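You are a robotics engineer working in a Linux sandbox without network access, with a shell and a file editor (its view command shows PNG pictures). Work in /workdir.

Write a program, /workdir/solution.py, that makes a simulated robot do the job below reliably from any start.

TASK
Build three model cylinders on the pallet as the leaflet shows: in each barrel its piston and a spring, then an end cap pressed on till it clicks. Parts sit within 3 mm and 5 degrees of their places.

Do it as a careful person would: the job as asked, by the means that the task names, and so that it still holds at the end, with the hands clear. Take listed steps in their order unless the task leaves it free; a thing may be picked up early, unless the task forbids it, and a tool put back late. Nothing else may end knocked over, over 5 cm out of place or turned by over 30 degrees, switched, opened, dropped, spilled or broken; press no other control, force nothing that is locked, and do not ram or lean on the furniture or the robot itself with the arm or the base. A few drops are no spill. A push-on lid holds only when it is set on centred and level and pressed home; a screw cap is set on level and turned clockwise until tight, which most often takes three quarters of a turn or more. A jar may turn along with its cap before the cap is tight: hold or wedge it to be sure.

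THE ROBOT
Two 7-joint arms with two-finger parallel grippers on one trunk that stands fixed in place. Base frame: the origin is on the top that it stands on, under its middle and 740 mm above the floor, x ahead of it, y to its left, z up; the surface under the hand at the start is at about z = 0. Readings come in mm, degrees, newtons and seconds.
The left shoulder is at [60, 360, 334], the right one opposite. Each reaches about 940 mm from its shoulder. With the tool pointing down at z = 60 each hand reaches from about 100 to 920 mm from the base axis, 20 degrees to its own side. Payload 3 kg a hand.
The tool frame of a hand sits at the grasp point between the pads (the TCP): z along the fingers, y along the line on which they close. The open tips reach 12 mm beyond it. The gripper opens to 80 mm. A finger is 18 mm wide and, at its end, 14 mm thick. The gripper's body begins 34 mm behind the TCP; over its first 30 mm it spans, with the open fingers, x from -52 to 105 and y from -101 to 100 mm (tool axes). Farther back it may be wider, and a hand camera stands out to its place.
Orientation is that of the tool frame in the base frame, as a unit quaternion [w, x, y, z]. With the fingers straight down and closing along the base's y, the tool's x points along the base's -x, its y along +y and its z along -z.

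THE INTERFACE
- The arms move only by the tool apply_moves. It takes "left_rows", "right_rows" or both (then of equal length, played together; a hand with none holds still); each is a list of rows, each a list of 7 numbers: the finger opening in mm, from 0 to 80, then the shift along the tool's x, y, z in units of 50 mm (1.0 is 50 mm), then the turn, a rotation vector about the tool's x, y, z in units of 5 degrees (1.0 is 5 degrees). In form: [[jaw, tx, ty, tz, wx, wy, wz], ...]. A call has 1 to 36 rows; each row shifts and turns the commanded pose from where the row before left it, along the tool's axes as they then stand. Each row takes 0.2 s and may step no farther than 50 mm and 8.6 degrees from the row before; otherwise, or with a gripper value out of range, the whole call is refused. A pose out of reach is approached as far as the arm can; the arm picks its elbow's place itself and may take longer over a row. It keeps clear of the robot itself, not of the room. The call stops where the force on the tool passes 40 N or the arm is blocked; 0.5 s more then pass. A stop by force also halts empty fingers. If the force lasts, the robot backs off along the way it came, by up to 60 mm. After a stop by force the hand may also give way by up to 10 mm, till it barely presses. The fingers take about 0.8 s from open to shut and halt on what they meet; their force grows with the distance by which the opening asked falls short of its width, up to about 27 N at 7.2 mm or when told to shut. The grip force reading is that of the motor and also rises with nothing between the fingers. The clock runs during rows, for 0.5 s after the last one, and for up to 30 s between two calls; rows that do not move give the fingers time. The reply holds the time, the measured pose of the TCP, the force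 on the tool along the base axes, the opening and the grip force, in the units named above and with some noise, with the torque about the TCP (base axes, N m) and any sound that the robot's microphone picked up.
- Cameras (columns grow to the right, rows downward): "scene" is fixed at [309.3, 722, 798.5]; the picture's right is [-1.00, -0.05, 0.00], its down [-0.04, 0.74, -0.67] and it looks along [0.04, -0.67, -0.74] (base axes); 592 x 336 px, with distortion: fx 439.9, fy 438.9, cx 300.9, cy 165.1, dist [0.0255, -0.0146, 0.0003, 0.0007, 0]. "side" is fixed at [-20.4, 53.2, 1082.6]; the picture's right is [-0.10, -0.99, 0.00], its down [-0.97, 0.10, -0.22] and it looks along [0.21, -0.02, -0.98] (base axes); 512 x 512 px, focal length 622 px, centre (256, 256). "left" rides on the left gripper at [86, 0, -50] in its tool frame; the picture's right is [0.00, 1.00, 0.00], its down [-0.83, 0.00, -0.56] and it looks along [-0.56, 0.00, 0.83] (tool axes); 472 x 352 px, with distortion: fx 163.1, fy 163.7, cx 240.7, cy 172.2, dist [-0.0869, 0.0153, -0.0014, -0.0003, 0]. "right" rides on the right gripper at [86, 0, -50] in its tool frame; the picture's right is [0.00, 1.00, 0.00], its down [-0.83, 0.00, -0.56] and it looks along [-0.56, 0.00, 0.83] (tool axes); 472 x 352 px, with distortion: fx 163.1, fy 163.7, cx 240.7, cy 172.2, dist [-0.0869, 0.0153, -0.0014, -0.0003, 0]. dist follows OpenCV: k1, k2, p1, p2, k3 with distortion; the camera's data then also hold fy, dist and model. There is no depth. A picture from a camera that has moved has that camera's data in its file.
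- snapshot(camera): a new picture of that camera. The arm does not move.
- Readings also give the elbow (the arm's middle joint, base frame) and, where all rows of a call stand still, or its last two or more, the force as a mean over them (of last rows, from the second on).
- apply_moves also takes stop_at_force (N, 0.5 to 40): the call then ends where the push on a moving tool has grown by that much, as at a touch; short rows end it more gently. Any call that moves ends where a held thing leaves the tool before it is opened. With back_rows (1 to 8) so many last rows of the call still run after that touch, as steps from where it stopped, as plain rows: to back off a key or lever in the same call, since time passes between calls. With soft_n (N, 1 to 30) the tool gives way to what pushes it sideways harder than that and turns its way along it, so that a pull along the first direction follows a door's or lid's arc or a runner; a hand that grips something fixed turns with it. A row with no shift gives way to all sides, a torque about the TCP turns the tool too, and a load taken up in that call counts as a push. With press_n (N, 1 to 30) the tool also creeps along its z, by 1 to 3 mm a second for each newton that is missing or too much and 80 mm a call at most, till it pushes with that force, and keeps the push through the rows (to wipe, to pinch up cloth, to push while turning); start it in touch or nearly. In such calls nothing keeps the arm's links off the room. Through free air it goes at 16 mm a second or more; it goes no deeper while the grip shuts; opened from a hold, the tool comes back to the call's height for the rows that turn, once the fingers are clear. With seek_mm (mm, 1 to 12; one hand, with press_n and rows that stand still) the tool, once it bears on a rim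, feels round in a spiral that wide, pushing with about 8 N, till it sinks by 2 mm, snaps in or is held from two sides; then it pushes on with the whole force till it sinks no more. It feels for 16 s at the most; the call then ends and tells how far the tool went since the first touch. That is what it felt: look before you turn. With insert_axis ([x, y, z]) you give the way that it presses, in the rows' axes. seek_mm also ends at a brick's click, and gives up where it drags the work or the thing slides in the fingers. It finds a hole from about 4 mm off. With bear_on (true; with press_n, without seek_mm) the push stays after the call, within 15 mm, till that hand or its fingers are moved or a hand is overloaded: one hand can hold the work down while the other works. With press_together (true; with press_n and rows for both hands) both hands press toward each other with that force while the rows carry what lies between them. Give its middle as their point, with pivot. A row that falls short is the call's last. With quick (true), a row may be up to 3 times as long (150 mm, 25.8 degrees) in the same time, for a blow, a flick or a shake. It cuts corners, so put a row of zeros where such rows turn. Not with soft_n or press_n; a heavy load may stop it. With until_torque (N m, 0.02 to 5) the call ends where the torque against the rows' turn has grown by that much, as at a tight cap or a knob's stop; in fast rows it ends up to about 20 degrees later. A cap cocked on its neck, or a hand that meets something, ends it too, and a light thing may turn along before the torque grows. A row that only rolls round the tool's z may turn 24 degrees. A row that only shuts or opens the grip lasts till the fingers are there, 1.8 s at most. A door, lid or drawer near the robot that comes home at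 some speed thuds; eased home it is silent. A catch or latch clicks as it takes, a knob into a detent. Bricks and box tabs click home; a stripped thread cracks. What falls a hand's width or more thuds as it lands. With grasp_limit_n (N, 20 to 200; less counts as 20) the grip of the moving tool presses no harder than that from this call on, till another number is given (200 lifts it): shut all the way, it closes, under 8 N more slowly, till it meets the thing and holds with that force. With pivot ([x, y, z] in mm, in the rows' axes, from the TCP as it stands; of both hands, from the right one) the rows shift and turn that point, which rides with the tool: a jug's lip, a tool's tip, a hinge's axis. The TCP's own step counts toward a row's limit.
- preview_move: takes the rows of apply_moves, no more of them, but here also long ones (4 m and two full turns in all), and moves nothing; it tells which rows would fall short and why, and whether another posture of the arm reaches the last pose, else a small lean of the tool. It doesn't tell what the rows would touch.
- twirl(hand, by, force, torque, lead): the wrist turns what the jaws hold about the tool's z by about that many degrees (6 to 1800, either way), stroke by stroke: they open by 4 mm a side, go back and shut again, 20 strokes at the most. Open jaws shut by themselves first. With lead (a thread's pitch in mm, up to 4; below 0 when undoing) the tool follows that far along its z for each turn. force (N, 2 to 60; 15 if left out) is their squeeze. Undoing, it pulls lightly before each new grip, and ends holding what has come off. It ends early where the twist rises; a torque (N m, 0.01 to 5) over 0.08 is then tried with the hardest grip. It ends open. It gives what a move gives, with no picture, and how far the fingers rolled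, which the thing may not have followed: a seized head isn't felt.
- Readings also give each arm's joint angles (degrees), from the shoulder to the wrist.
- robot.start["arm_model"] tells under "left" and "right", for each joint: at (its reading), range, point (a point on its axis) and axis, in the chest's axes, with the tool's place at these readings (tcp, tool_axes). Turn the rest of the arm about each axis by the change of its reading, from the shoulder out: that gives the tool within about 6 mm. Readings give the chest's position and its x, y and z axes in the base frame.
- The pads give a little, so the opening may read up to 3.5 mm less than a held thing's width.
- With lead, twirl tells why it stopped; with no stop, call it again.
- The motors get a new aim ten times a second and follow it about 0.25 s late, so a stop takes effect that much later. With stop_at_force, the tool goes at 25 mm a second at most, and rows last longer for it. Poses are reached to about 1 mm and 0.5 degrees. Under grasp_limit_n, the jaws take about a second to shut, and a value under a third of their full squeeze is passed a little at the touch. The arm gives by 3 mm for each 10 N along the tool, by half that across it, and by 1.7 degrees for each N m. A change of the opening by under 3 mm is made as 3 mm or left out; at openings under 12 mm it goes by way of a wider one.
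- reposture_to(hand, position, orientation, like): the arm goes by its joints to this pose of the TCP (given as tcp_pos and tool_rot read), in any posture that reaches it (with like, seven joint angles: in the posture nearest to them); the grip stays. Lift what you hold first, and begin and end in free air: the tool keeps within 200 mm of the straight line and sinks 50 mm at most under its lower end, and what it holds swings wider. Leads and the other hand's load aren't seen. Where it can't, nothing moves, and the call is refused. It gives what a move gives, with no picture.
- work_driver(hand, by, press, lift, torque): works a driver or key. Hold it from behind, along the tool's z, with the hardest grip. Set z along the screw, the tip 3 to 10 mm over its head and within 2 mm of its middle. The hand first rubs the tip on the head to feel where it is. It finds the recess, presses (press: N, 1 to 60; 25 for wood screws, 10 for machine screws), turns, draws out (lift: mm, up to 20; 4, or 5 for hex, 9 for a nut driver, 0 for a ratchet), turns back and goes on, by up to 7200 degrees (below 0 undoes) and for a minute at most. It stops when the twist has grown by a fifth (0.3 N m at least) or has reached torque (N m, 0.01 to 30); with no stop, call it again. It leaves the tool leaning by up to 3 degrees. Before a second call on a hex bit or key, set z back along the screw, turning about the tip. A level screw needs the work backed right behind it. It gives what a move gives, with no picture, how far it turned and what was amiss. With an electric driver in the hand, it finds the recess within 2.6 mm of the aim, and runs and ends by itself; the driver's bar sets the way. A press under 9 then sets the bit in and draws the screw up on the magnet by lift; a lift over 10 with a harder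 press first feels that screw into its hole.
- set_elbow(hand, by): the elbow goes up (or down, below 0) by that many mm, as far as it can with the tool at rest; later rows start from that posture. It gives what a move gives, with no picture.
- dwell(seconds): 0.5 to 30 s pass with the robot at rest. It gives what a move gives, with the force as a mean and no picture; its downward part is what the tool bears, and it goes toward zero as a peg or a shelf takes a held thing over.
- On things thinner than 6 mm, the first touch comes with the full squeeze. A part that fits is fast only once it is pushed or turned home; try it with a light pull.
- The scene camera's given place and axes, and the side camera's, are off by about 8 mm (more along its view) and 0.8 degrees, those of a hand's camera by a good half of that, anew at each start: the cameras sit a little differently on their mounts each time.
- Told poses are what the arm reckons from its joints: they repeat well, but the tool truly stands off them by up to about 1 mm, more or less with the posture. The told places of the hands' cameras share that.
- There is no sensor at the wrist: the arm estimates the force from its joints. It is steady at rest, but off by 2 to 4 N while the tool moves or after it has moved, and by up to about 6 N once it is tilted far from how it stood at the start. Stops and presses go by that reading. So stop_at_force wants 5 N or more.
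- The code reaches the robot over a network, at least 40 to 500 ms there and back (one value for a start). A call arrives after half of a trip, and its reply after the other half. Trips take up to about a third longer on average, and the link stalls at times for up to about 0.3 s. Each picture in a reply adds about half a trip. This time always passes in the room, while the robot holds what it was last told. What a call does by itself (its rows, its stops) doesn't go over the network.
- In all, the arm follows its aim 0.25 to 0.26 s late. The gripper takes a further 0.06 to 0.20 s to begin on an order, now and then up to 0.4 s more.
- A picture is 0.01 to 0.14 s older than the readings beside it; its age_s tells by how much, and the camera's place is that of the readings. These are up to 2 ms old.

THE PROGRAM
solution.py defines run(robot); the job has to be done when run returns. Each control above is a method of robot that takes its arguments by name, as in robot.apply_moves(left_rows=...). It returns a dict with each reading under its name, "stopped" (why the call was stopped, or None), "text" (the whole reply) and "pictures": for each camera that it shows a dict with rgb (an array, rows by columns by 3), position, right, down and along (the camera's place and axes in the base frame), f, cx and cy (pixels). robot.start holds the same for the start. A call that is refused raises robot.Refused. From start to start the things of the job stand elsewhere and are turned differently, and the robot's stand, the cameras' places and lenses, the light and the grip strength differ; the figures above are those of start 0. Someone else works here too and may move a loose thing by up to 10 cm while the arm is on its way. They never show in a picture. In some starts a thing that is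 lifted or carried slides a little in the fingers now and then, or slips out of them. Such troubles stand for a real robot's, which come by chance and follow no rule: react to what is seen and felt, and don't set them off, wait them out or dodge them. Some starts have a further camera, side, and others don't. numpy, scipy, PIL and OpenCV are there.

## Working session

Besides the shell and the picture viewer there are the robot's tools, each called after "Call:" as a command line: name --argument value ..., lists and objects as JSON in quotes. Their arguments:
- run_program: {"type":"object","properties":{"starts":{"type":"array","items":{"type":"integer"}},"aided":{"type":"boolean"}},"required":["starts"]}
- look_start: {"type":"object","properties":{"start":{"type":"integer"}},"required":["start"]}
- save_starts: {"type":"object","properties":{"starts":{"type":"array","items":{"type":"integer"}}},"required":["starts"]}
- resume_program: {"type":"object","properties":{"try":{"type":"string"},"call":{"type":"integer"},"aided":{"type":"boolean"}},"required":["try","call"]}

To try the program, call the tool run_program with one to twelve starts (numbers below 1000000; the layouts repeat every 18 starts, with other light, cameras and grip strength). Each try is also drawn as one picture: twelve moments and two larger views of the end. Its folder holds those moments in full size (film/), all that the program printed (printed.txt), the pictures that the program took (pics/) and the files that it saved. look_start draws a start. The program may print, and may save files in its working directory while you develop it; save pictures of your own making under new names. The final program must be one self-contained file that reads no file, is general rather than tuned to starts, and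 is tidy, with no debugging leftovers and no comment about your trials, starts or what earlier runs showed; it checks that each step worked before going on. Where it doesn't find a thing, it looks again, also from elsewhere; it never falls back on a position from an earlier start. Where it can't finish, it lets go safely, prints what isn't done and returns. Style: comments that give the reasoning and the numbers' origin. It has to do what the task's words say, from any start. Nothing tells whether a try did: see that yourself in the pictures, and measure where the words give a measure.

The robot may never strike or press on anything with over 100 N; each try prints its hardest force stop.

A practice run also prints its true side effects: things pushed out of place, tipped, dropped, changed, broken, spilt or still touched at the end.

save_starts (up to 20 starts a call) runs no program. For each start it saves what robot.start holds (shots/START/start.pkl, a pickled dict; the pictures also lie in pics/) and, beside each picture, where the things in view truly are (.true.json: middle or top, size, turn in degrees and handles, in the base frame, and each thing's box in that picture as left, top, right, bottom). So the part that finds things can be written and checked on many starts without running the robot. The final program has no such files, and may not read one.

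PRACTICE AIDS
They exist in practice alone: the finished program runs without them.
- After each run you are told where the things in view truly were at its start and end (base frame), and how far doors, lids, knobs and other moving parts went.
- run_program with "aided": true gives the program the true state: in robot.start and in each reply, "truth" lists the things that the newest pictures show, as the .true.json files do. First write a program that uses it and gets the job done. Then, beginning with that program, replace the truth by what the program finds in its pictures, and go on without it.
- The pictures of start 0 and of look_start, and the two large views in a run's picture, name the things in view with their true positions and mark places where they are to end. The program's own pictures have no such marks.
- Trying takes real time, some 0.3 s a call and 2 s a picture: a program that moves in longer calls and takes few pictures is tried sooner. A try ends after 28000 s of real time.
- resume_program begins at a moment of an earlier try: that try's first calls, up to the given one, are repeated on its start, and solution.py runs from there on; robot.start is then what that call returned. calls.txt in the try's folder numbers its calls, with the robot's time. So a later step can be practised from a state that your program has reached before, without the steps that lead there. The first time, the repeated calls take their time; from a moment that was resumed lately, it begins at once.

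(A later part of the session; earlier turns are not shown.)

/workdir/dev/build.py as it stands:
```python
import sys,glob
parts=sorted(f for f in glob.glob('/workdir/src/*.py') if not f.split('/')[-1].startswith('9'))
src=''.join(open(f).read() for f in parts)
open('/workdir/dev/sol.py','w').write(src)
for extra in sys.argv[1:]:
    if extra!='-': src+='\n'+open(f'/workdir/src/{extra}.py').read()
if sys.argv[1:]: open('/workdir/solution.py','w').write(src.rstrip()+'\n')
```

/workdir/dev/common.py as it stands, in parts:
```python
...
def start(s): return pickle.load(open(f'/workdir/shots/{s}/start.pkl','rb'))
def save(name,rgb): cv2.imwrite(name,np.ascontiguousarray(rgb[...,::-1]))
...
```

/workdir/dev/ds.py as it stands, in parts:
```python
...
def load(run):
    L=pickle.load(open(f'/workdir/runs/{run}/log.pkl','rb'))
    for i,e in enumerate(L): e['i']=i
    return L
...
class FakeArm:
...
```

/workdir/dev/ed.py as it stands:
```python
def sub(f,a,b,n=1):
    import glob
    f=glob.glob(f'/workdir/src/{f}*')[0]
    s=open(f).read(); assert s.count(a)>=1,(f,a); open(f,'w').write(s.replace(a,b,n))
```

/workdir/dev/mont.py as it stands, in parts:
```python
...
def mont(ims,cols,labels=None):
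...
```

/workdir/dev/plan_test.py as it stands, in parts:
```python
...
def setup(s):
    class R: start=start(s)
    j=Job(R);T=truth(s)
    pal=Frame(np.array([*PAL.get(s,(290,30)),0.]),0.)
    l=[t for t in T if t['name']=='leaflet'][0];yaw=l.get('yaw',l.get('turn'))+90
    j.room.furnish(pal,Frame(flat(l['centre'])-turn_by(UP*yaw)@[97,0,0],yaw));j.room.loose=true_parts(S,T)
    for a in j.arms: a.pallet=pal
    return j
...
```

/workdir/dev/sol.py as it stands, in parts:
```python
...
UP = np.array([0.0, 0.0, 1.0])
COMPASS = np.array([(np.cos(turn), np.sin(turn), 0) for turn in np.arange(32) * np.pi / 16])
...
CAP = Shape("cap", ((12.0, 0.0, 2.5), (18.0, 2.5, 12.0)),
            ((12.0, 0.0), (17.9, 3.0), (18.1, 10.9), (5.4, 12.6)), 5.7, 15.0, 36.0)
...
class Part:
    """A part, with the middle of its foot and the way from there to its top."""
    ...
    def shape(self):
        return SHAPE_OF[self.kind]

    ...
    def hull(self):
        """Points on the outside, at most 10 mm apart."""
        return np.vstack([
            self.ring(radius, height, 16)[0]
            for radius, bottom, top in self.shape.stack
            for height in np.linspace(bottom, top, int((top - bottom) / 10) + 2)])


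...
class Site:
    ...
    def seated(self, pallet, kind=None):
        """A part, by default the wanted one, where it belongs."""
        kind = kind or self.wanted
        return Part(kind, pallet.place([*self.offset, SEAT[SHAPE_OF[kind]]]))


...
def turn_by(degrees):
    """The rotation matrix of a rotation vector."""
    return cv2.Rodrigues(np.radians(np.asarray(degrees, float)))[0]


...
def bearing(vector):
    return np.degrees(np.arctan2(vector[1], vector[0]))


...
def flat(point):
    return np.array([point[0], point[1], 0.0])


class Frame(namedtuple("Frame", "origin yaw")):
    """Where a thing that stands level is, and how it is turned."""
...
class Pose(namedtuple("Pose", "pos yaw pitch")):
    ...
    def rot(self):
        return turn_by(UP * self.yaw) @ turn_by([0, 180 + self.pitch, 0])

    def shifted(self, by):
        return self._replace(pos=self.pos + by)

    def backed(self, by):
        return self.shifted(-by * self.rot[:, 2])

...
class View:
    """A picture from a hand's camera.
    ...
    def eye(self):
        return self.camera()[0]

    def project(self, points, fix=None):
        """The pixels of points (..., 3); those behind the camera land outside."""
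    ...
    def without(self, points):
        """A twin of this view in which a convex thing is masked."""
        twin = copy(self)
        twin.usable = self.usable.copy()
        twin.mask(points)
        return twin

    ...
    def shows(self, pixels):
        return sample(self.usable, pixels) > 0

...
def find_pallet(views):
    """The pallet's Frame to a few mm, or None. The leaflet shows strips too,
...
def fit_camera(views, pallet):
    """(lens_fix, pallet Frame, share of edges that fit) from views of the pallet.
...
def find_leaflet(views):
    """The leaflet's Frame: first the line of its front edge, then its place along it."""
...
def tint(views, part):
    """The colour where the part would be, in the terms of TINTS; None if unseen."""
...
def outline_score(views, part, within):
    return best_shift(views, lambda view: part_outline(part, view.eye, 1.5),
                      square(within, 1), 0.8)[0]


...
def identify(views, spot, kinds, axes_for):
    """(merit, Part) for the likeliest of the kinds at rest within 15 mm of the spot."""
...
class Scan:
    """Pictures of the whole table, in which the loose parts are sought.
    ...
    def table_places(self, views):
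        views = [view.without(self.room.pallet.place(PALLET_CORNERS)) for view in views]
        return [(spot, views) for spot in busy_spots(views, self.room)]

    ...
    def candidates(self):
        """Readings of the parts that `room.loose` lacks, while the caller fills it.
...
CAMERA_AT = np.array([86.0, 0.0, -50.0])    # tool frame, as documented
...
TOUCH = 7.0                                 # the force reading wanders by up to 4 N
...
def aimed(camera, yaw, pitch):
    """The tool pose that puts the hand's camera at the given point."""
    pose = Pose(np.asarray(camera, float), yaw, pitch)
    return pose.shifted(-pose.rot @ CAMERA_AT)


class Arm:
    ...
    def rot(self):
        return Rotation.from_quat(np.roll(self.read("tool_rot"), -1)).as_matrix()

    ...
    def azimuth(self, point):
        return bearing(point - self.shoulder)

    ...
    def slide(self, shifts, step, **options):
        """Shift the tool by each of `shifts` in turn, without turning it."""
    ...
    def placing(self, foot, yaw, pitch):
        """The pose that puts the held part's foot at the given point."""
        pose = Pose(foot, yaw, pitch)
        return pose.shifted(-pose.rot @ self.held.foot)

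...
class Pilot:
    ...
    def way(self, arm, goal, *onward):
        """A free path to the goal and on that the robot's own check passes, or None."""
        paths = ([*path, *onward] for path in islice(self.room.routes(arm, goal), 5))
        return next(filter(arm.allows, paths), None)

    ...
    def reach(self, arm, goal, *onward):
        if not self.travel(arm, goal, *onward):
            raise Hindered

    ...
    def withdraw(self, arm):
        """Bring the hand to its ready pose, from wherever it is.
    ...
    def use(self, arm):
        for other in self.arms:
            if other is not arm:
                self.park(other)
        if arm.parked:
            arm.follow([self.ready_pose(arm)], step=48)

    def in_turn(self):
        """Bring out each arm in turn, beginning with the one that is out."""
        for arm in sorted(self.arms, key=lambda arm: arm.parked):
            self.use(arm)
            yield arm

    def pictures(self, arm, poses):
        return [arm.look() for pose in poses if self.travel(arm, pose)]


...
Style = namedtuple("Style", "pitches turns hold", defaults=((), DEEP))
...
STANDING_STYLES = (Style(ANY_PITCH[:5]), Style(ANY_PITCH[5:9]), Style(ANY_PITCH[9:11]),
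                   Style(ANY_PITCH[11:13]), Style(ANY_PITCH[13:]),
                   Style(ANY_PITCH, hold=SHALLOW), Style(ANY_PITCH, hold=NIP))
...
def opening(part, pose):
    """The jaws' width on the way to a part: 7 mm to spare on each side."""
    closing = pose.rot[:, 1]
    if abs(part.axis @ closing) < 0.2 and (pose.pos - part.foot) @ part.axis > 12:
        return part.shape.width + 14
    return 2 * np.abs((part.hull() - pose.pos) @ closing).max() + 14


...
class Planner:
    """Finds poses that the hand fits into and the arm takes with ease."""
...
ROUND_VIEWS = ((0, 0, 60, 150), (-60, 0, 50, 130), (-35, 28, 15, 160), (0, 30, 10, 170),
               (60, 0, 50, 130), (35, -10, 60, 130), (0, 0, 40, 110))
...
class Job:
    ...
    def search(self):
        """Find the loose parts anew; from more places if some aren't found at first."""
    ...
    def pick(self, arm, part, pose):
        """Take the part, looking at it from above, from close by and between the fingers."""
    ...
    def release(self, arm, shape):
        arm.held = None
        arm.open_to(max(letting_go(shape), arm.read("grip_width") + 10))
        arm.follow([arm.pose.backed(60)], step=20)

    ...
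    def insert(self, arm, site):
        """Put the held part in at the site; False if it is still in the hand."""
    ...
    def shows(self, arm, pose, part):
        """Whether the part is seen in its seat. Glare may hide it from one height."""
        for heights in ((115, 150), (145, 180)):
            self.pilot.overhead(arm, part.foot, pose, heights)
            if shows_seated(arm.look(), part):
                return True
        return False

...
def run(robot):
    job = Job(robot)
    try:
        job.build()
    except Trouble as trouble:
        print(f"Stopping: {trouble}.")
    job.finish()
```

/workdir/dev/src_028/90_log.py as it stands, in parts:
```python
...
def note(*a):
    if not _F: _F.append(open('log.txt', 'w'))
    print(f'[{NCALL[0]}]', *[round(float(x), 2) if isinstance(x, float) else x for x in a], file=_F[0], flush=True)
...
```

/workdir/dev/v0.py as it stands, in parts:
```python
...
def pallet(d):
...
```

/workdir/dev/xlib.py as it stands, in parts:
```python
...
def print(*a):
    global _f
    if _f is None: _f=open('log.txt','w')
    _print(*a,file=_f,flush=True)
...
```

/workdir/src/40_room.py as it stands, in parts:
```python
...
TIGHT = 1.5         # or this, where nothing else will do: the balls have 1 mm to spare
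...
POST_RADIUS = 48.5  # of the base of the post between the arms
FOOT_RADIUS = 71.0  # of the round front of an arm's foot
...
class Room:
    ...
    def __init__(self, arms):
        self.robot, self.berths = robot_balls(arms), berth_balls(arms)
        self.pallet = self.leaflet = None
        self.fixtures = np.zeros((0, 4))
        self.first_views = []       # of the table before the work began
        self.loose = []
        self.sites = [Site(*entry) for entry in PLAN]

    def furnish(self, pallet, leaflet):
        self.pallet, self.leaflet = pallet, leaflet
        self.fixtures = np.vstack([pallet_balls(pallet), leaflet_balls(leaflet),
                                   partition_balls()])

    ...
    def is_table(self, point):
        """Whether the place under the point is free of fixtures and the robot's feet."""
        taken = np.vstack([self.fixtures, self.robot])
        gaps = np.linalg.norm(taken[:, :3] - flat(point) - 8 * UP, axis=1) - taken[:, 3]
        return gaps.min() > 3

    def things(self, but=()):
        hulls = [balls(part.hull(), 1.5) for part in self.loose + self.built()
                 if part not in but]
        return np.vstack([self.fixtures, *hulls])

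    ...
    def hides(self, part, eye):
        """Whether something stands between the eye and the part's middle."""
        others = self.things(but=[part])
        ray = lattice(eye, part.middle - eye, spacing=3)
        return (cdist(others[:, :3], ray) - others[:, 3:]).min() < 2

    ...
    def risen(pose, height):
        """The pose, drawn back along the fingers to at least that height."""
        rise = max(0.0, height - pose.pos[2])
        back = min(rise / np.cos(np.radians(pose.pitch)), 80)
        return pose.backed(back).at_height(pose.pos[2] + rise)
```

```bash
cd /workdir/dev && cat > raw.py <<'E'
"""Views from the pictures of an unlogged run"""
from plan_test import *
import glob,json
CAM=np.array([[0,1,0],[-0.829,0,-0.559],[-0.559,0,0.829]]).T
def raw(run,width=30):
    s=int(run.split('start')[1]);j=setup(s%18);arms={a.name:FakeArm(a.name) for a in j.arms};V={}
    for f in sorted(glob.glob(f'/workdir/runs/{run}/pics/*.json')):
        n,name=f.split('/')[-1][:-5].split('_');n=int(n)
        if n==0: continue
        p=json.load(open(f));p['rgb']=cv2.imread(f[:-4]+'png')[...,::-1]
        a=arms[name];a.rot=np.array([p[k] for k in('right','down','along')]).T@CAM.T;a.pos=np.array(p['position'])-a.rot@CAMERA_AT;a.width=width
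        V[n]=View(p,a);V[n].n=n
    return j,arms,V
def calibrated(run):
    j,arms,V=raw(run);N=sorted(V)
    pal=find_pallet([V[n] for n in N[:6]])
    sw=[n for n in N[6:] if abs(V[n].told_pos[2]-290)<5]
    for name,a in arms.items():
        vs=[V[n] for n in N[6:] if n<sw[0] and V[n].arm is a]
        a.lens_fix,a.pallet,share=fit_camera(vs,pal)
    j.room.furnish(Frame(np.mean([a.pallet.origin for a in arms.values()],0),a.pallet.yaw),find_leaflet([V[n] for n in N[:6]]))
    j.room.first_views=[V[n] for n in sw[:16]]
    return j,arms,V,sw
E
cat > t_post3.py <<'E'
from raw import *
j,arms,V,sw=calibrated('028_start73');room=j.room
print(sw)
room.loose=[]
for k,site in enumerate(room.sites):
    for _ in range(2+(k==0)): site.parts.append(site.seated(room.pallet))
vs=[V[n] for n in sw if 465<n<522]
scan=Scan(vs,room);print(len(scan.fresh))
print('all',[(s[:2].tolist()) for s,_ in scan.table_places(scan.views)])
print('fresh',[(s[:2].tolist()) for s,_ in scan.table_places(scan.fresh)])
for W,nm in((scan.views,'all'),(scan.fresh,'fresh')):
    m,p=identify(W,np.array([51,-21,0.]),['spring'],resting_axes);print(nm,m,p and (p.middle,p.axis,room.is_table(p.middle)))
for p in scan.candidates():
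    print(p.kind,p.middle,p.axis,outline_score(scan.fresh,p,1));room.loose.append(p)
E
python3 t_post3.py
```

```text
[90, 94, 97, 101, 104, 108, 111, 115, 123, 127, 130, 134, 137, 140, 144, 147, 468, 471, 474, 478, 481, 484, 487, 490, 497, 501, 505, 509, 512, 515, 518, 521, 525, 528, 531, 534, 537, 540, 543, 551, 554, 557, 560, 563, 566, 569, 583, 586, 589, 592, 595, 598, 601, 604, 612, 615, 618, 621, 624, 627, 630, 633, 688, 691, 694, 697, 700, 703, 706, 709, 716, 719, 722, 726, 729, 732, 735, 738]
16
all [[659.0, -492.0], [77.0, -444.0], [116.0, -411.0], [32.0, -369.0], [-40.0, -351.0], [134.0, -333.0], [110.0, -297.0], [86.0, -279.0], [500.0, -174.0], [554.0, -174.0], [659.0, -165.0], [449.0, -129.0], [452.0, -69.0], [11.0, -51.0], [122.0, -42.0], [452.0, -36.0], [206.0, -27.0], [245.0, -27.0], [278.0, -27.0], [56.0, -21.0], [179.0, -3.0], [-10.0, 6.0], [455.0, 12.0], [302.0, 21.0], [35.0, 39.0], [173.0, 42.0], [302.0, 48.0], [8.0, 54.0], [455.0, 54.0], [173.0, 75.0], [458.0, 93.0], [299.0, 114.0], [458.0, 132.0], [383.0, 138.0], [299.0, 144.0], [380.0, 168.0], [293.0, 183.0], [203.0, 186.0], [248.0, 186.0], [461.0, 192.0], [464.0, 243.0], [647.0, 261.0], [617.0, 264.0], [512.0, 267.0], [593.0, 267.0], [80.0, 273.0], [125.0, 321.0], [-40.0, 351.0], [134.0, 351.0], [44.0, 354.0], [5.0, 411.0], [308.0, 426.0], [80.0, 444.0], [302.0, 453.0]]
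fresh [[2.0, -459.0], [107.0, -456.0], [8.0, -414.0], [-40.0, -351.0], [77.0, -288.0], [56.0, -18.0], [647.0, 261.0], [614.0, 264.0], [-16.0, 312.0], [-19.0, 339.0], [-40.0, 348.0], [-1.0, 414.0], [35.0, 720.0]]
all 0.3670316271541461 (array([ 50. , -22. ,   8.5]), array([0., 0., 1.]), np.True_)
fresh 0.32986527542940375 (array([ 50. , -22. ,   8.5]), array([-0., -0., -1.]), np.True_)
cap [376.85 153.31   6.  ] [0. 0. 1.] 0.22887567465380104
cap [295.08 437.94   6.11] [0. 0. 1.] 0.15325879009007234
cap [104.12 -48.14   6.1 ] [0. 0. 1.] 0.16974529274230213
spring [ -28.24 -347.83    8.4 ] [-0.89 -0.47  0.  ] 0.5644463132550062
spring [-31.43 347.83   8.4 ] [-0.83  0.56  0.  ] 0.510607002051072
```

```bash
cd /workdir && diff dev/src_028/40_room.py src/40_room.py; grep -n "FOOT_RADIUS\|POST_RADIUS\|\.robot\b" src/40_room.py src/20_vision.py src/45_pilot.py; cat /tmp/cov_move.txt
```

```text
8a9,10
> POST_RADIUS = 48.5  # of the base of the post between the arms
> FOOT_RADIUS = 71.0  # of the round front of an arm's foot
22,24c24,26
<              ((0, -22, -110), (88, 22, -40)),           # camera
<              ((0, -22, -110), (106, 22, -56)),
<              ((0, -22, -110), (118, 22, -68)),
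---
>              ((0, -22, -110), (114, 22, -66)),          # camera, on its stalk
>              ((76, -22, -110), (107, 22, -56)),
>              ((86, -22, -110), (100, 22, -49)),
75a78,85
> def cylinder_balls(middle, radius, bottom, top, size):
>     """Balls of the given size that line the side of an upright cylinder."""
>     turns = np.linspace(0, 2 * np.pi, int(7 * radius / size), endpoint=False)
>     ring = flat(middle) + (radius - size) * np.c_[np.cos(turns), np.sin(turns), 0 * turns]
>     levels = lattice((bottom + size) * UP, (top - bottom - 2 * size) * UP, spacing=size)
>     return balls((levels[:, None] + ring).reshape(-1, 3), size)
> 
> 
77,80c87,108
<     """The arms' feet and the post between them, grown by the berth that the
<     robot keeps from itself, so that few plans fail its own check."""
<     found = [(0, 0, 0, 62), (-70, 0, 0, 62), (30, 0, 98, 52), (55, 0, 98, 48), (0, 0, 60, 52)]
<     found += [(0, 0, z, 60) for z in range(100, 400, 30)]
---
>     """The post, with its base and its bracket, and the arms' feet with their flanges."""
>     found = [cylinder_balls((0, 0), POST_RADIUS, -6, 62, 6),
>              cylinder_balls((0, 0), 35, 50, 96, 10),
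>              balls(lattice((-110, -23, 90), (177, 0, 0), (0, 46, 0), (0, 0, 12), spacing=7), 4),
>              balls(lattice((0, 0, 120), 280 * UP, spacing=15), 30)]
>     for arm in arms:
>         foot = flat(arm.shoulder)
>         found += [cylinder_balls(foot, FOOT_RADIUS, -8, 34, 8),
>                   balls(lattice(foot + 100 * UP, 300 * UP, spacing=25), 84)]
>         found += [balls(lattice(foot + (-4, side * 80, 6), (-140, side * -22, 0), spacing=10), 14)
>                   for side in (-1, 1)]
>     return np.vstack(found)
> 
> 
> def berth_balls(arms):
>     """What the robot's own check keeps the hand out of, less our own margin.
> 
>     It keeps 10 mm from cylinders that begin 30 mm over the table, so the tips
>     of a pitched hand may reach in under them.
>     """
>     size = 10 - CLEAR
>     found = [cylinder_balls((0, 0), 45.5 + size, 30 - size, 50 + size, size)]
82,85c110,113
<         x, y, _ = arm.shoulder
<         found += [(x - back, y, z, 96) for z in (0, 20) for back in (0, 45, 90)]
<         found += [(x, y, z, 84) for z in range(50, 400, 25)]
<     return np.array(found, float)
---
>         found += [cylinder_balls(arm.shoulder, 94 + size, 30 - size, 36 + size, size),
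>                   cylinder_balls(arm.shoulder, 92 + size, 30, 170, 20),
>                   balls(flat(arm.shoulder) + [(-45, 0, 60), (-90, 0, 60)], 92)]
>     return np.vstack(found)
113c141
<         self.robot = robot_balls(arms)
---
>         self.robot, self.berths = robot_balls(arms), berth_balls(arms)
144c172
<         return np.vstack([self.robot, self.things(but)])
---
>         return np.vstack([self.robot, self.berths, self.things(but)])
src/40_room.py:9:POST_RADIUS = 48.5  # of the base of the post between the arms
src/40_room.py:10:FOOT_RADIUS = 71.0  # of the round front of an arm's foot
src/40_room.py:88:    found = [cylinder_balls((0, 0), POST_RADIUS, -6, 62, 6),
src/40_room.py:94:        found += [cylinder_balls(foot, FOOT_RADIUS, -8, 34, 8),
src/40_room.py:141:        self.robot, self.berths = robot_balls(arms), berth_balls(arms)
src/40_room.py:162:        taken = np.vstack([self.fixtures, self.robot])
src/40_room.py:172:        return np.vstack([self.robot, self.berths, self.things(but)])
```

```bash
cd /workdir && cat > /tmp/e.py <<'E'
import sys;sys.path.insert(0,'dev')
from ed import sub
sub('40','''        """Whether the place under the point is free of fixtures and the robot's feet."""
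        taken = np.vstack([self.fixtures, self.robot])
        gaps = np.linalg.norm(taken[:, :3] - flat(point) - 8 * UP, axis=1) - taken[:, 3]
        return gaps.min() > 3
''','''        """Whether the place under the point is free of the fixtures and the robot."""
        gaps = np.linalg.norm(self.fixtures[:, :3] - flat(point) - 8 * UP, axis=1)
        # The feet run on to the rear, and their flanges stand out by 20 mm.
        from_feet = np.maximum(flat(point) - self.feet, [0, -np.inf, 0])
        return ((gaps - self.fixtures[:, 3]).min() > 3
                and np.linalg.norm(from_feet, axis=1).min() > FOOT_RADIUS + 24
                and np.linalg.norm(flat(point)) > POST_RADIUS + 3)
''')
sub('40','''        self.pallet = self.leaflet = None
''','''        self.feet = np.array([flat(arm.shoulder) for arm in arms])
        self.pallet = self.leaflet = None
''')
sub('40','''        others = self.things(but=[part])
''','''        others = np.vstack([self.robot, self.things(but=[part])])
''')
E
python3 /tmp/e.py; python3 dev/build.py; cd dev; cat >> t_post3.py <<'E'
def cyl(r,z0,z1): return np.vstack([COMPASS[::2]*r+z*UP for z in(z0,z1)])
P=[cyl(48.5,0,44),cyl(35,44,90),cyl(30,90,270),np.array(list(product((-70,71),(-27,27),(86,106))))]
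W=scan.views
for q in P: W=[w.without(q) for w in W]
F=scan.fresh
for q in P: F=[w.without(q) for w in F]
for W,nm in((W,'all'),(F,'fresh')):
    m,p=identify(W,np.array([51,-21,0.]),['spring'],resting_axes);print('masked',nm,m,p and (p.middle,p.axis,room.is_table(p.middle)))
    print([(s[:2].tolist()) for s,_ in scan.table_places(W) if np.linalg.norm(s)<130])
ims=[]
for w in scan.views:
    c=w.project(p.middle)
    if w.shows(c[None])[0]:
        im=up((255*(np.clip(w.rgb,0,255)/255)**.6).astype(np.uint8),8);c=(c*8).astype(int);im=cv2.copyMakeBorder(im,200,200,200,200,0)
        ims.append(im[c[1]:c[1]+400,c[0]:c[0]+400]);print(w.n,w.eye.round(),outline_score([w],p,1),tint([w],p))
save('../view/a.png',mont(ims,4,['']*len(ims)))
E
python3 t_post3.py
```

```text
[90, 94, 97, 101, 104, 108, 111, 115, 123, 127, 130, 134, 137, 140, 144, 147, 468, 471, 474, 478, 481, 484, 487, 490, 497, 501, 505, 509, 512, 515, 518, 521, 525, 528, 531, 534, 537, 540, 543, 551, 554, 557, 560, 563, 566, 569, 583, 586, 589, 592, 595, 598, 601, 604, 612, 615, 618, 621, 624, 627, 630, 633, 688, 691, 694, 697, 700, 703, 706, 709, 716, 719, 722, 726, 729, 732, 735, 738]
16
all [[659.0, -492.0], [500.0, -174.0], [554.0, -174.0], [659.0, -165.0], [449.0, -129.0], [452.0, -69.0], [11.0, -51.0], [122.0, -42.0], [452.0, -36.0], [206.0, -27.0], [245.0, -27.0], [278.0, -27.0], [56.0, -21.0], [179.0, -3.0], [455.0, 12.0], [302.0, 21.0], [35.0, 39.0], [173.0, 42.0], [302.0, 48.0], [8.0, 54.0], [455.0, 54.0], [173.0, 75.0], [458.0, 93.0], [299.0, 114.0], [458.0, 132.0], [383.0, 138.0], [299.0, 144.0], [380.0, 168.0], [293.0, 183.0], [203.0, 186.0], [248.0, 186.0], [461.0, 192.0], [464.0, 243.0], [647.0, 261.0], [617.0, 264.0], [512.0, 267.0], [593.0, 267.0], [308.0, 426.0], [302.0, 453.0]]
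fresh [[2.0, -459.0], [107.0, -456.0], [56.0, -18.0], [647.0, 261.0], [614.0, 264.0], [35.0, 720.0]]
all 0.3670316271541461 (array([ 50. , -22. ,   8.5]), array([0., 0., 1.]), np.True_)
fresh 0.32986527542940375 (array([ 50. , -22. ,   8.5]), array([-0., -0., -1.]), np.True_)
cap [376.85 153.31   6.  ] [0. 0. 1.] 0.22887567465380104
cap [295.08 437.94   6.11] [0. 0. 1.] 0.15325879009007234
cap [104.12 -48.14   6.1 ] [0. 0. 1.] 0.16974529274230213
spring [ 51.48 -21.32   8.53] [ 0.  0. -1.] 0.39100470872213794
masked all 0.6477449557258634 (array([ 36. , -28. ,   8.4]), array([ 0.5 , -0.87,  0.  ]), np.False_)
[[5.0, -54.0], [-25.0, -48.0], [122.0, -42.0], [56.0, -21.0], [-25.0, 48.0], [8.0, 54.0]]
masked fresh 0.43828743157600564 (array([ 50. , -22. ,   8.5]), array([0., 0., 1.]), np.True_)
[[56.0, -18.0]]
478 [260. 234. 302.] 0.39015635290943135 [-0.71 -0.56 -0.43]
487 [221.  52. 300.] 0.3520072824745274 [-0.99 -0.82 -0.65]
490 [234.  62. 301.] 0.4161652903395613 [-1.07 -0.79 -0.59]
509 [ 264. -233.  295.] 0.4426721568952075 [-1.01 -0.81 -0.86]
518 [222. -54. 295.] 0.43117114135261037 [-1.12 -0.86 -0.68]
521 [234. -59. 296.] 0.4836835476652349 [-1.1  -0.76 -0.65]
```

View /workdir/view/a.png

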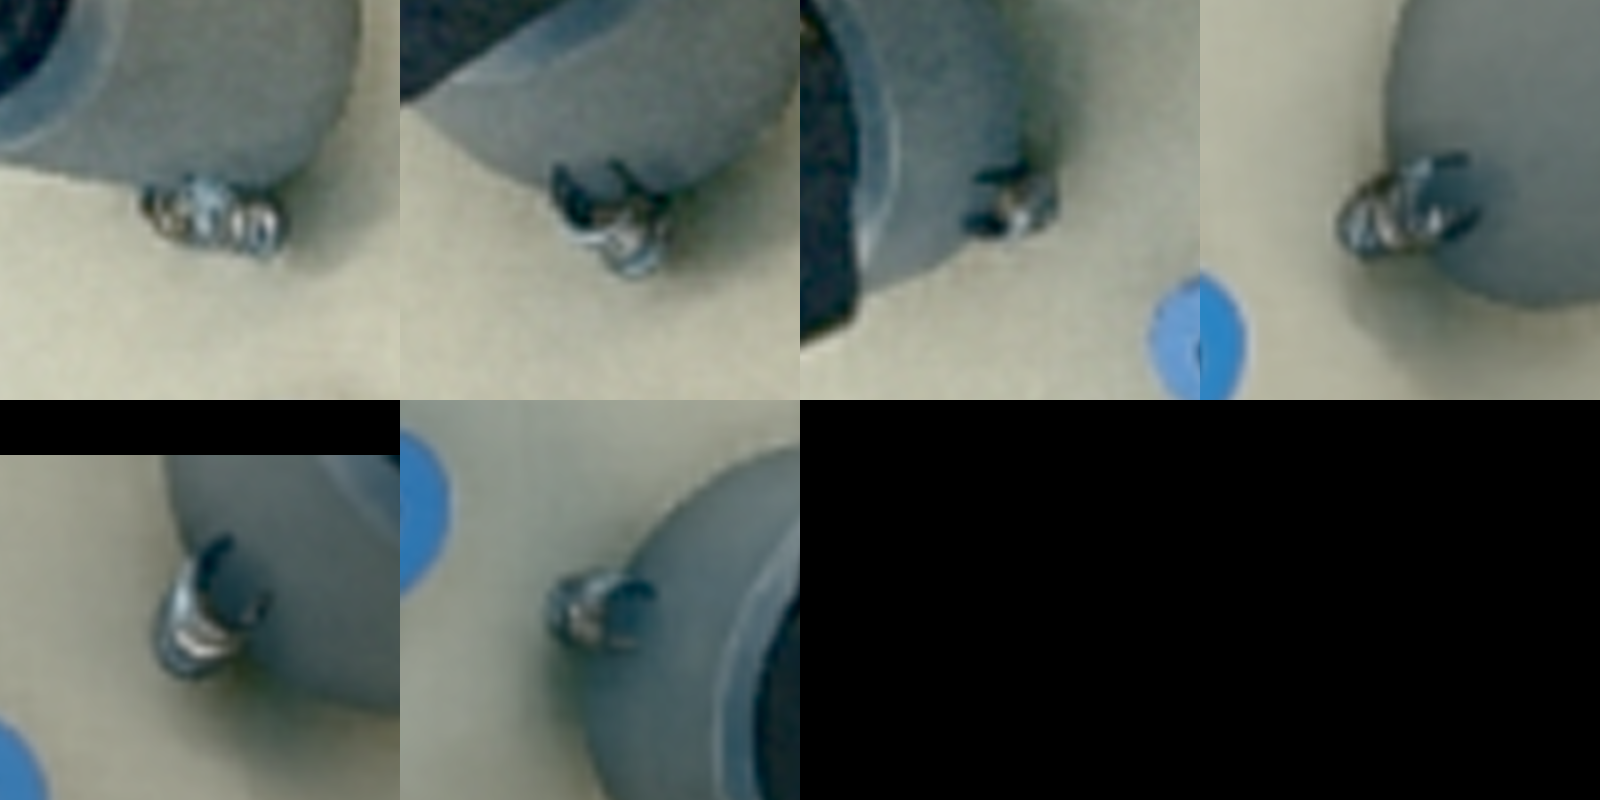

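```bash
cd /workdir && cat > /tmp/e.py <<'E'
import sys;sys.path.insert(0,'dev')
from ed import sub
sub('50','''               (60, 0, 50, 130), (35, -10, 60, 130), (0, 0, 40, 110))
''','''               (60, 0, 50, 130), (35, -10, 60, 130), (0, 0, 40, 110))
# Beside the robot's body there is room only beyond the point, looking back.
BACKWARD_VIEWS = ((0, 40, -60, 130), (-40, 40, -60, 130), (40, 40, -60, 130),
                  (0, 30, -70, 180), (-40, 30, -70, 180), (40, 30, -70, 180))
''')
sub('50','''def poses_round(arm, point):
    poses = []
    for yaw, pitch, back, height in ROUND_VIEWS:
        yaw = yaw * arm.side + arm.azimuth(point) * 0.7
        poses.append(aimed(point + turn_by(UP * yaw) @ [-back, 0, height], yaw, pitch))
    return poses
''','''def view_poses(arm, point, views, heading):
    poses = []
    for turn, pitch, back, height in views:
        yaw = heading + turn * arm.side
        poses.append(aimed(point + turn_by(UP * yaw) @ [-back, 0, height], yaw, pitch))
    return poses


def poses_round(arm, point):
    return view_poses(arm, point, ROUND_VIEWS, arm.azimuth(point) * 0.7)
''')
sub('50','''        views = []
        for arm in self.pilot.in_turn():
            for higher in (10, 60):
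                if len(views) < 4:
                    views += self.pilot.pictures(arm, poses_round(arm, guess.middle + higher * UP))
''','''        views, point = [], guess.middle + 10 * UP
        for arm in self.pilot.in_turn():
            for poses in (poses_round(arm, point), poses_round(arm, point + 50 * UP),
                          view_poses(arm, point, BACKWARD_VIEWS, bearing(point))):
                if len(views) < 4:
                    views += self.pilot.pictures(arm, poses)
''')
E
python3 /tmp/e.py
cat > src/96_post.py <<'E'
# ---- practice only: put the wanted part by the post before it is fetched
_fetch = Job.fetch; DONE = set(); RNG = []; MOVED = [0]
def relocate(job, site, rng):
    room, pilot, planner = job.room, job.pilot, job.planner
    parts = [p for p in room.loose if p.kind == site.wanted and p.standing]
    if not parts: return
    part = parts[0]; radius = part.shape.stack[0][0] if part.shape is not CAP else 18
    for _ in range(8):
        spot = turn_by(UP * rng.uniform(-95, 95))[:, 0] * (POST_RADIUS + radius + rng.choice([0, 0, 8, 20]))
        ghost = Part(part.kind, spot)
        o = room.things(but=[part])
        if (cdist(o[:, :3], ghost.hull()) - o[:, 3:]).min() < 25: continue
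        for style in STANDING_STYLES:
            for arm, _, goal in planner.grasps([ghost], job.arms, style, TIGHT)[:3]:
                for _, _, pose in planner.grasps([part], [arm], Style((goal.pitch,), hold=style.hold))[:2]:
                    pilot.use(arm); arm.jaw = opening(part, pose)
                    if not (pilot.way(arm, pose.backed(70), pose, room.risen(pose, 150)) and pilot.way(arm, goal.backed(70), goal)): continue
                    old = Part(part.kind, part.foot.copy())
                    job.pick(arm, part, pose)
                    if not arm.held: return
                    goal = arm.placing(spot, goal.yaw, goal.pitch)
                    pilot.reach(arm, goal.backed(70).shifted(5 * UP), goal.backed(15).shifted(3 * UP))
                    arm.slide([goal.pos - arm.pos], 2, stop_at_force=TOUCH)
                    job.release(arm, part.shape); note('EVENT PUT BY POST', part.kind, spot, goal.yaw, goal.pitch, style.hold, arm.name)
                    MOVED[0] += 1
                    pilot.withdraw(arm); job.begun = True
                    room.loose = [p for p in room.loose]; job.search()
                    # take this one first, if it was found
                    HIDE[:] = [p for p in room.loose if p.kind == part.kind and np.linalg.norm(p.foot - spot) > 30]
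                    return
HIDE = []
_grasps = Planner.grasps
def grasps(planner, parts, *a, **k):
    keep = [p for p in parts if not any(np.linalg.norm(p.foot - h.foot) < 8 for h in HIDE)]
    return _grasps(planner, keep, *a, **k)
Planner.grasps = grasps
def fetch(job, site):
    if not RNG: RNG.append(np.random.default_rng(int(job.robot.start['pictures']['scene']['rgb'].sum())))
    rng = RNG[0]; key = (site.offset, site.layer)
    if job.fruitless: HIDE.clear()
    if key not in DONE:
        DONE.add(key); HIDE.clear()
        if rng.random() < (0.7 if site.wanted == 'spring' else 0.25): return relocate(job, site, rng)
    return _fetch(job, site)
Job.fetch = fetch
E
python3 dev/build.py 90_log 96_post; cat /tmp/cov_move.txt
```

```text
10 8 spring [ 151. -306.    8.] [0. 0. 1.] rel pallet [-139. -336.] gap 244 thing 158
10 6 spring [ 142. -404.    8.] [0. 0. 1.] rel pallet [-148. -434.] gap 340 thing 137
```

Call:
run_program --starts '[1,3,8,10]' --aided true

```text
start 1: the program ran to its end; ended at 1754 s after 1291 calls; force stops 0; side effects: none; picture: runs/032_start1/film.png
truly, at the start (base frame, mm): red cylinder barrel middle [267.0, 322.0, 16.0], turned 79.0 degrees; brass rod piston middle [140.0, 212.0, 22.0], turned 147.0 degrees; return spring middle [373.0, 343.0, 9.0], turned -103.0 degrees; black cylinder barrel middle [90.0, -179.0, 16.0], turned -128.0 degrees; nylon rod piston middle [163.0, -48.0, 22.0], turned -31.0 degrees; return spring middle [276.0, 505.0, 9.0], turned -55.0 degrees; silver cylinder barrel middle [148.0, -111.0, 16.0], turned 3.0 degrees; brass rod piston middle [342.0, -117.0, 22.0], turned 173.0 degrees; return spring middle [172.0, -269.0, 9.0], turned -148.0 degrees; cylinder end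 cap middle [377.0, 153.0, 6.0], turned 65.0 degrees; cylinder end cap middle [295.0, 438.0, 6.0], turned -4.0 degrees; cylinder end cap middle [104.0, -48.0, 6.0], turned 171.0 degrees; leaflet middle [560.0, 45.0, 133.0], turned -92.0 degrees
truly, at the end (base frame, mm): red cylinder barrel middle [211.0, 133.0, 63.0], turned 74.0 degrees; brass rod piston middle [270.0, 29.0, 73.0], turned 101.0 degrees; return spring middle [211.0, 133.0, 68.0], turned -111.0 degrees; black cylinder barrel middle [212.0, 27.0, 63.0], turned -113.0 degrees; nylon rod piston middle [212.0, 27.0, 73.0], turned 4.0 degrees; return spring middle [18.0, -62.0, 9.0], turned -115.0 degrees; silver cylinder barrel middle [270.0, 28.0, 63.0], turned 29.0 degrees; brass rod piston middle [211.0, 133.0, 73.0], turned -171.0 degrees; cylinder end cap middle [212.0, 27.0, 83.0], turned 55.0 degrees; cylinder end cap middle [295.0, 438.0, 6.0], turned -4.0 degrees; cylinder end cap middle [211.0, 133.0, 83.0], turned 177.0 degrees
Giving up on the spring for the silver barrel: it is not to be found, or lies where no hand fits.
Not done: the cylinder with the silver barrel, from its spring on.

start 3: the program ran to its end; ended at 1254 s after 952 calls; force stops 0; side effects: none; picture: runs/032_start3/film.png
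truly, at the start (base frame, mm): red cylinder barrel middle [303.0, 184.0, 16.0], turned 4.0 degrees; brass rod piston middle [417.0, -13.0, 22.0], turned -179.0 degrees; return spring middle [303.0, 312.0, 9.0], turned -119.0 degrees; black cylinder barrel middle [395.0, -85.0, 16.0], turned 126.0 degrees; nylon rod piston middle [94.0, 50.0, 22.0], turned 42.0 degrees; return spring middle [295.0, 263.0, 9.0], turned 49.0 degrees; silver cylinder barrel middle [269.0, -202.0, 16.0], turned 134.0 degrees; brass rod piston middle [300.0, -140.0, 22.0], turned -51.0 degrees; return spring middle [500.0, -227.0, 9.0], turned -124.0 degrees; cylinder end cap middle [422.0, 203.0, 6.0], turned -79.0 degrees; cylinder end cap middle [463.0, 352.0, 6.0], turned -74.0 degrees; cylinder end cap middle [362.0, -274.0, 6.0], turned -72.0 degrees; leaflet middle [598.0, 93.0, 133.0], turned -85.0 degrees; build pallet middle [290.0, 30.0, 30.0], turned -90.0 degrees
truly, at the end (base frame, mm): red cylinder barrel middle [261.0, 83.0, 63.0], turned -22.0 degrees; brass rod piston middle [262.0, 83.0, 73.0], turned 166.0 degrees; return spring middle [318.0, -23.0, 68.0], turned -125.0 degrees; black cylinder barrel middle [261.0, -23.0, 63.0], turned 174.0 degrees; return spring middle [262.0, -23.0, 68.0], turned 46.0 degrees; silver cylinder barrel middle [319.0, -23.0, 63.0], turned 150.0 degrees; brass rod piston middle [319.0, -24.0, 73.0], turned -56.0 degrees; return spring middle [261.0, 83.0, 68.0], turned -68.0 degrees; cylinder end cap middle [261.0, 83.0, 83.0], turned -105.0 degrees; cylinder end cap middle [261.0, -23.0, 83.0], turned -95.0 degrees; cylinder end cap middle [319.0, -23.0, 83.0], turned -48.0 degrees

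start 8: the program ran to its end; ended at 1871 s after 1306 calls; force stops 0; side effects: none; picture: runs/032_start8/film.png
truly, at the start (base frame, mm): red cylinder barrel middle [346.0, 238.0, 16.0], turned 64.0 degrees; brass rod piston middle [231.0, 182.0, 22.0], turned -11.0 degrees; return spring middle [283.0, 290.0, 9.0], turned 75.0 degrees; black cylinder barrel middle [169.0, -110.0, 16.0], turned 80.0 degrees; nylon rod piston middle [400.0, -63.0, 22.0], turned 19.0 degrees; return spring middle [419.0, 319.0, 9.0], turned -178.0 degrees; silver cylinder barrel middle [284.0, -323.0, 16.0], turned -93.0 degrees; brass rod piston middle [299.0, -239.0, 22.0], turned -139.0 degrees; return spring middle [294.0, -152.0, 9.0], turned -34.0 degrees; cylinder end cap middle [223.0, 270.0, 6.0], turned -73.0 degrees; cylinder end cap middle [307.0, 428.0, 6.0], turned -150.0 degrees; cylinder end cap middle [358.0, -346.0, 6.0], turned -132.0 degrees; leaflet middle [593.0, -20.0, 133.0], turned -105.0 degrees; build pallet middle [290.0, 30.0, 30.0], turned -90.0 degrees
truly, at the end (base frame, mm): red cylinder barrel middle [261.0, 83.0, 63.0], turned 122.0 degrees; brass rod piston middle [318.0, -24.0, 73.0], turned -41.0 degrees; return spring middle [260.0, 83.0, 68.0], turned 72.0 degrees; black cylinder barrel middle [261.0, -23.0, 63.0], turned 116.0 degrees; nylon rod piston middle [261.0, -23.0, 73.0], turned 34.0 degrees; return spring middle [261.0, -23.0, 68.0], turned 138.0 degrees; silver cylinder barrel middle [319.0, -23.0, 63.0], turned -16.0 degrees; brass rod piston middle [261.0, 83.0, 73.0], turned -131.0 degrees; return spring middle [25.0, -73.0, 9.0], turned -55.0 degrees; cylinder end cap middle [261.0, -23.0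, 83.0], turned -153.0 degrees; cylinder end cap middle [307.0, 428.0, 6.0], turned -150.0 degrees; cylinder end cap middle [261.0, 83.0, 83.0], turned -125.0 degrees
Giving up on the spring for the silver barrel: it is not to be found, or lies where no hand fits.
Not done: the cylinder with the silver barrel, from its spring on.

start 10: the program ran to its end; ended at 2224 s after 1588 calls; force stops 0; side effects: none; picture: runs/032_start10/film.png
truly, at the start (base frame, mm): red cylinder barrel middle [119.0, 86.0, 16.0], turned 55.0 degrees; brass rod piston middle [412.0, 29.0, 22.0], turned -132.0 degrees; return spring middle [412.0, 167.0, 9.0], turned 49.0 degrees; black cylinder barrel middle [406.0, -364.0, 16.0], turned 123.0 degrees; nylon rod piston middle [391.0, -186.0, 22.0], turned -150.0 degrees; return spring middle [264.0, 351.0, 9.0], turned 60.0 degrees; silver cylinder barrel middle [242.0, -234.0, 16.0], turned 17.0 degrees; brass rod piston middle [272.0, -150.0, 22.0], turned -130.0 degrees; return spring middle [189.0, -340.0, 9.0], turned -68.0 degrees; cylinder end cap middle [266.0, 251.0, 6.0], turned -25.0 degrees; cylinder end cap middle [377.0, 337.0, 6.0], turned -63.0 degrees; cylinder end cap middle [307.0, -406.0, 6.0], turned 113.0 degrees; leaflet middle [580.0, 5.0, 133.0], turned -86.0 degrees
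truly, at the end (base frame, mm): red cylinder barrel middle [261.0, 83.0, 63.0], turned -31.0 degrees; brass rod piston middle [261.0, 83.0, 73.0], turned -118.0 degrees; return spring middle [262.0, 83.0, 68.0], turned -3.0 degrees; black cylinder barrel middle [262.0, -23.0, 63.0], turned 170.0 degrees; nylon rod piston middle [262.0, -23.0, 73.0], turned -123.0 degrees; return spring middle [261.0, -22.0, 68.0], turned -20.0 degrees; silver cylinder barrel middle [319.0, -23.0, 63.0], turned -109.0 degrees; brass rod piston middle [319.0, -23.0, 73.0], turned 145.0 degrees; return spring middle [318.0, -23.0, 68.0], turned -115.0 degrees; cylinder end cap middle [261.0, 83.0, 83.0], turned -30.0 degrees; cylinder end cap middle [262.0, -23.0, 83.0], turned -81.0 degrees; cylinder end cap middle [319.0, -23.0, 83.0], turned 155.0 degrees
```

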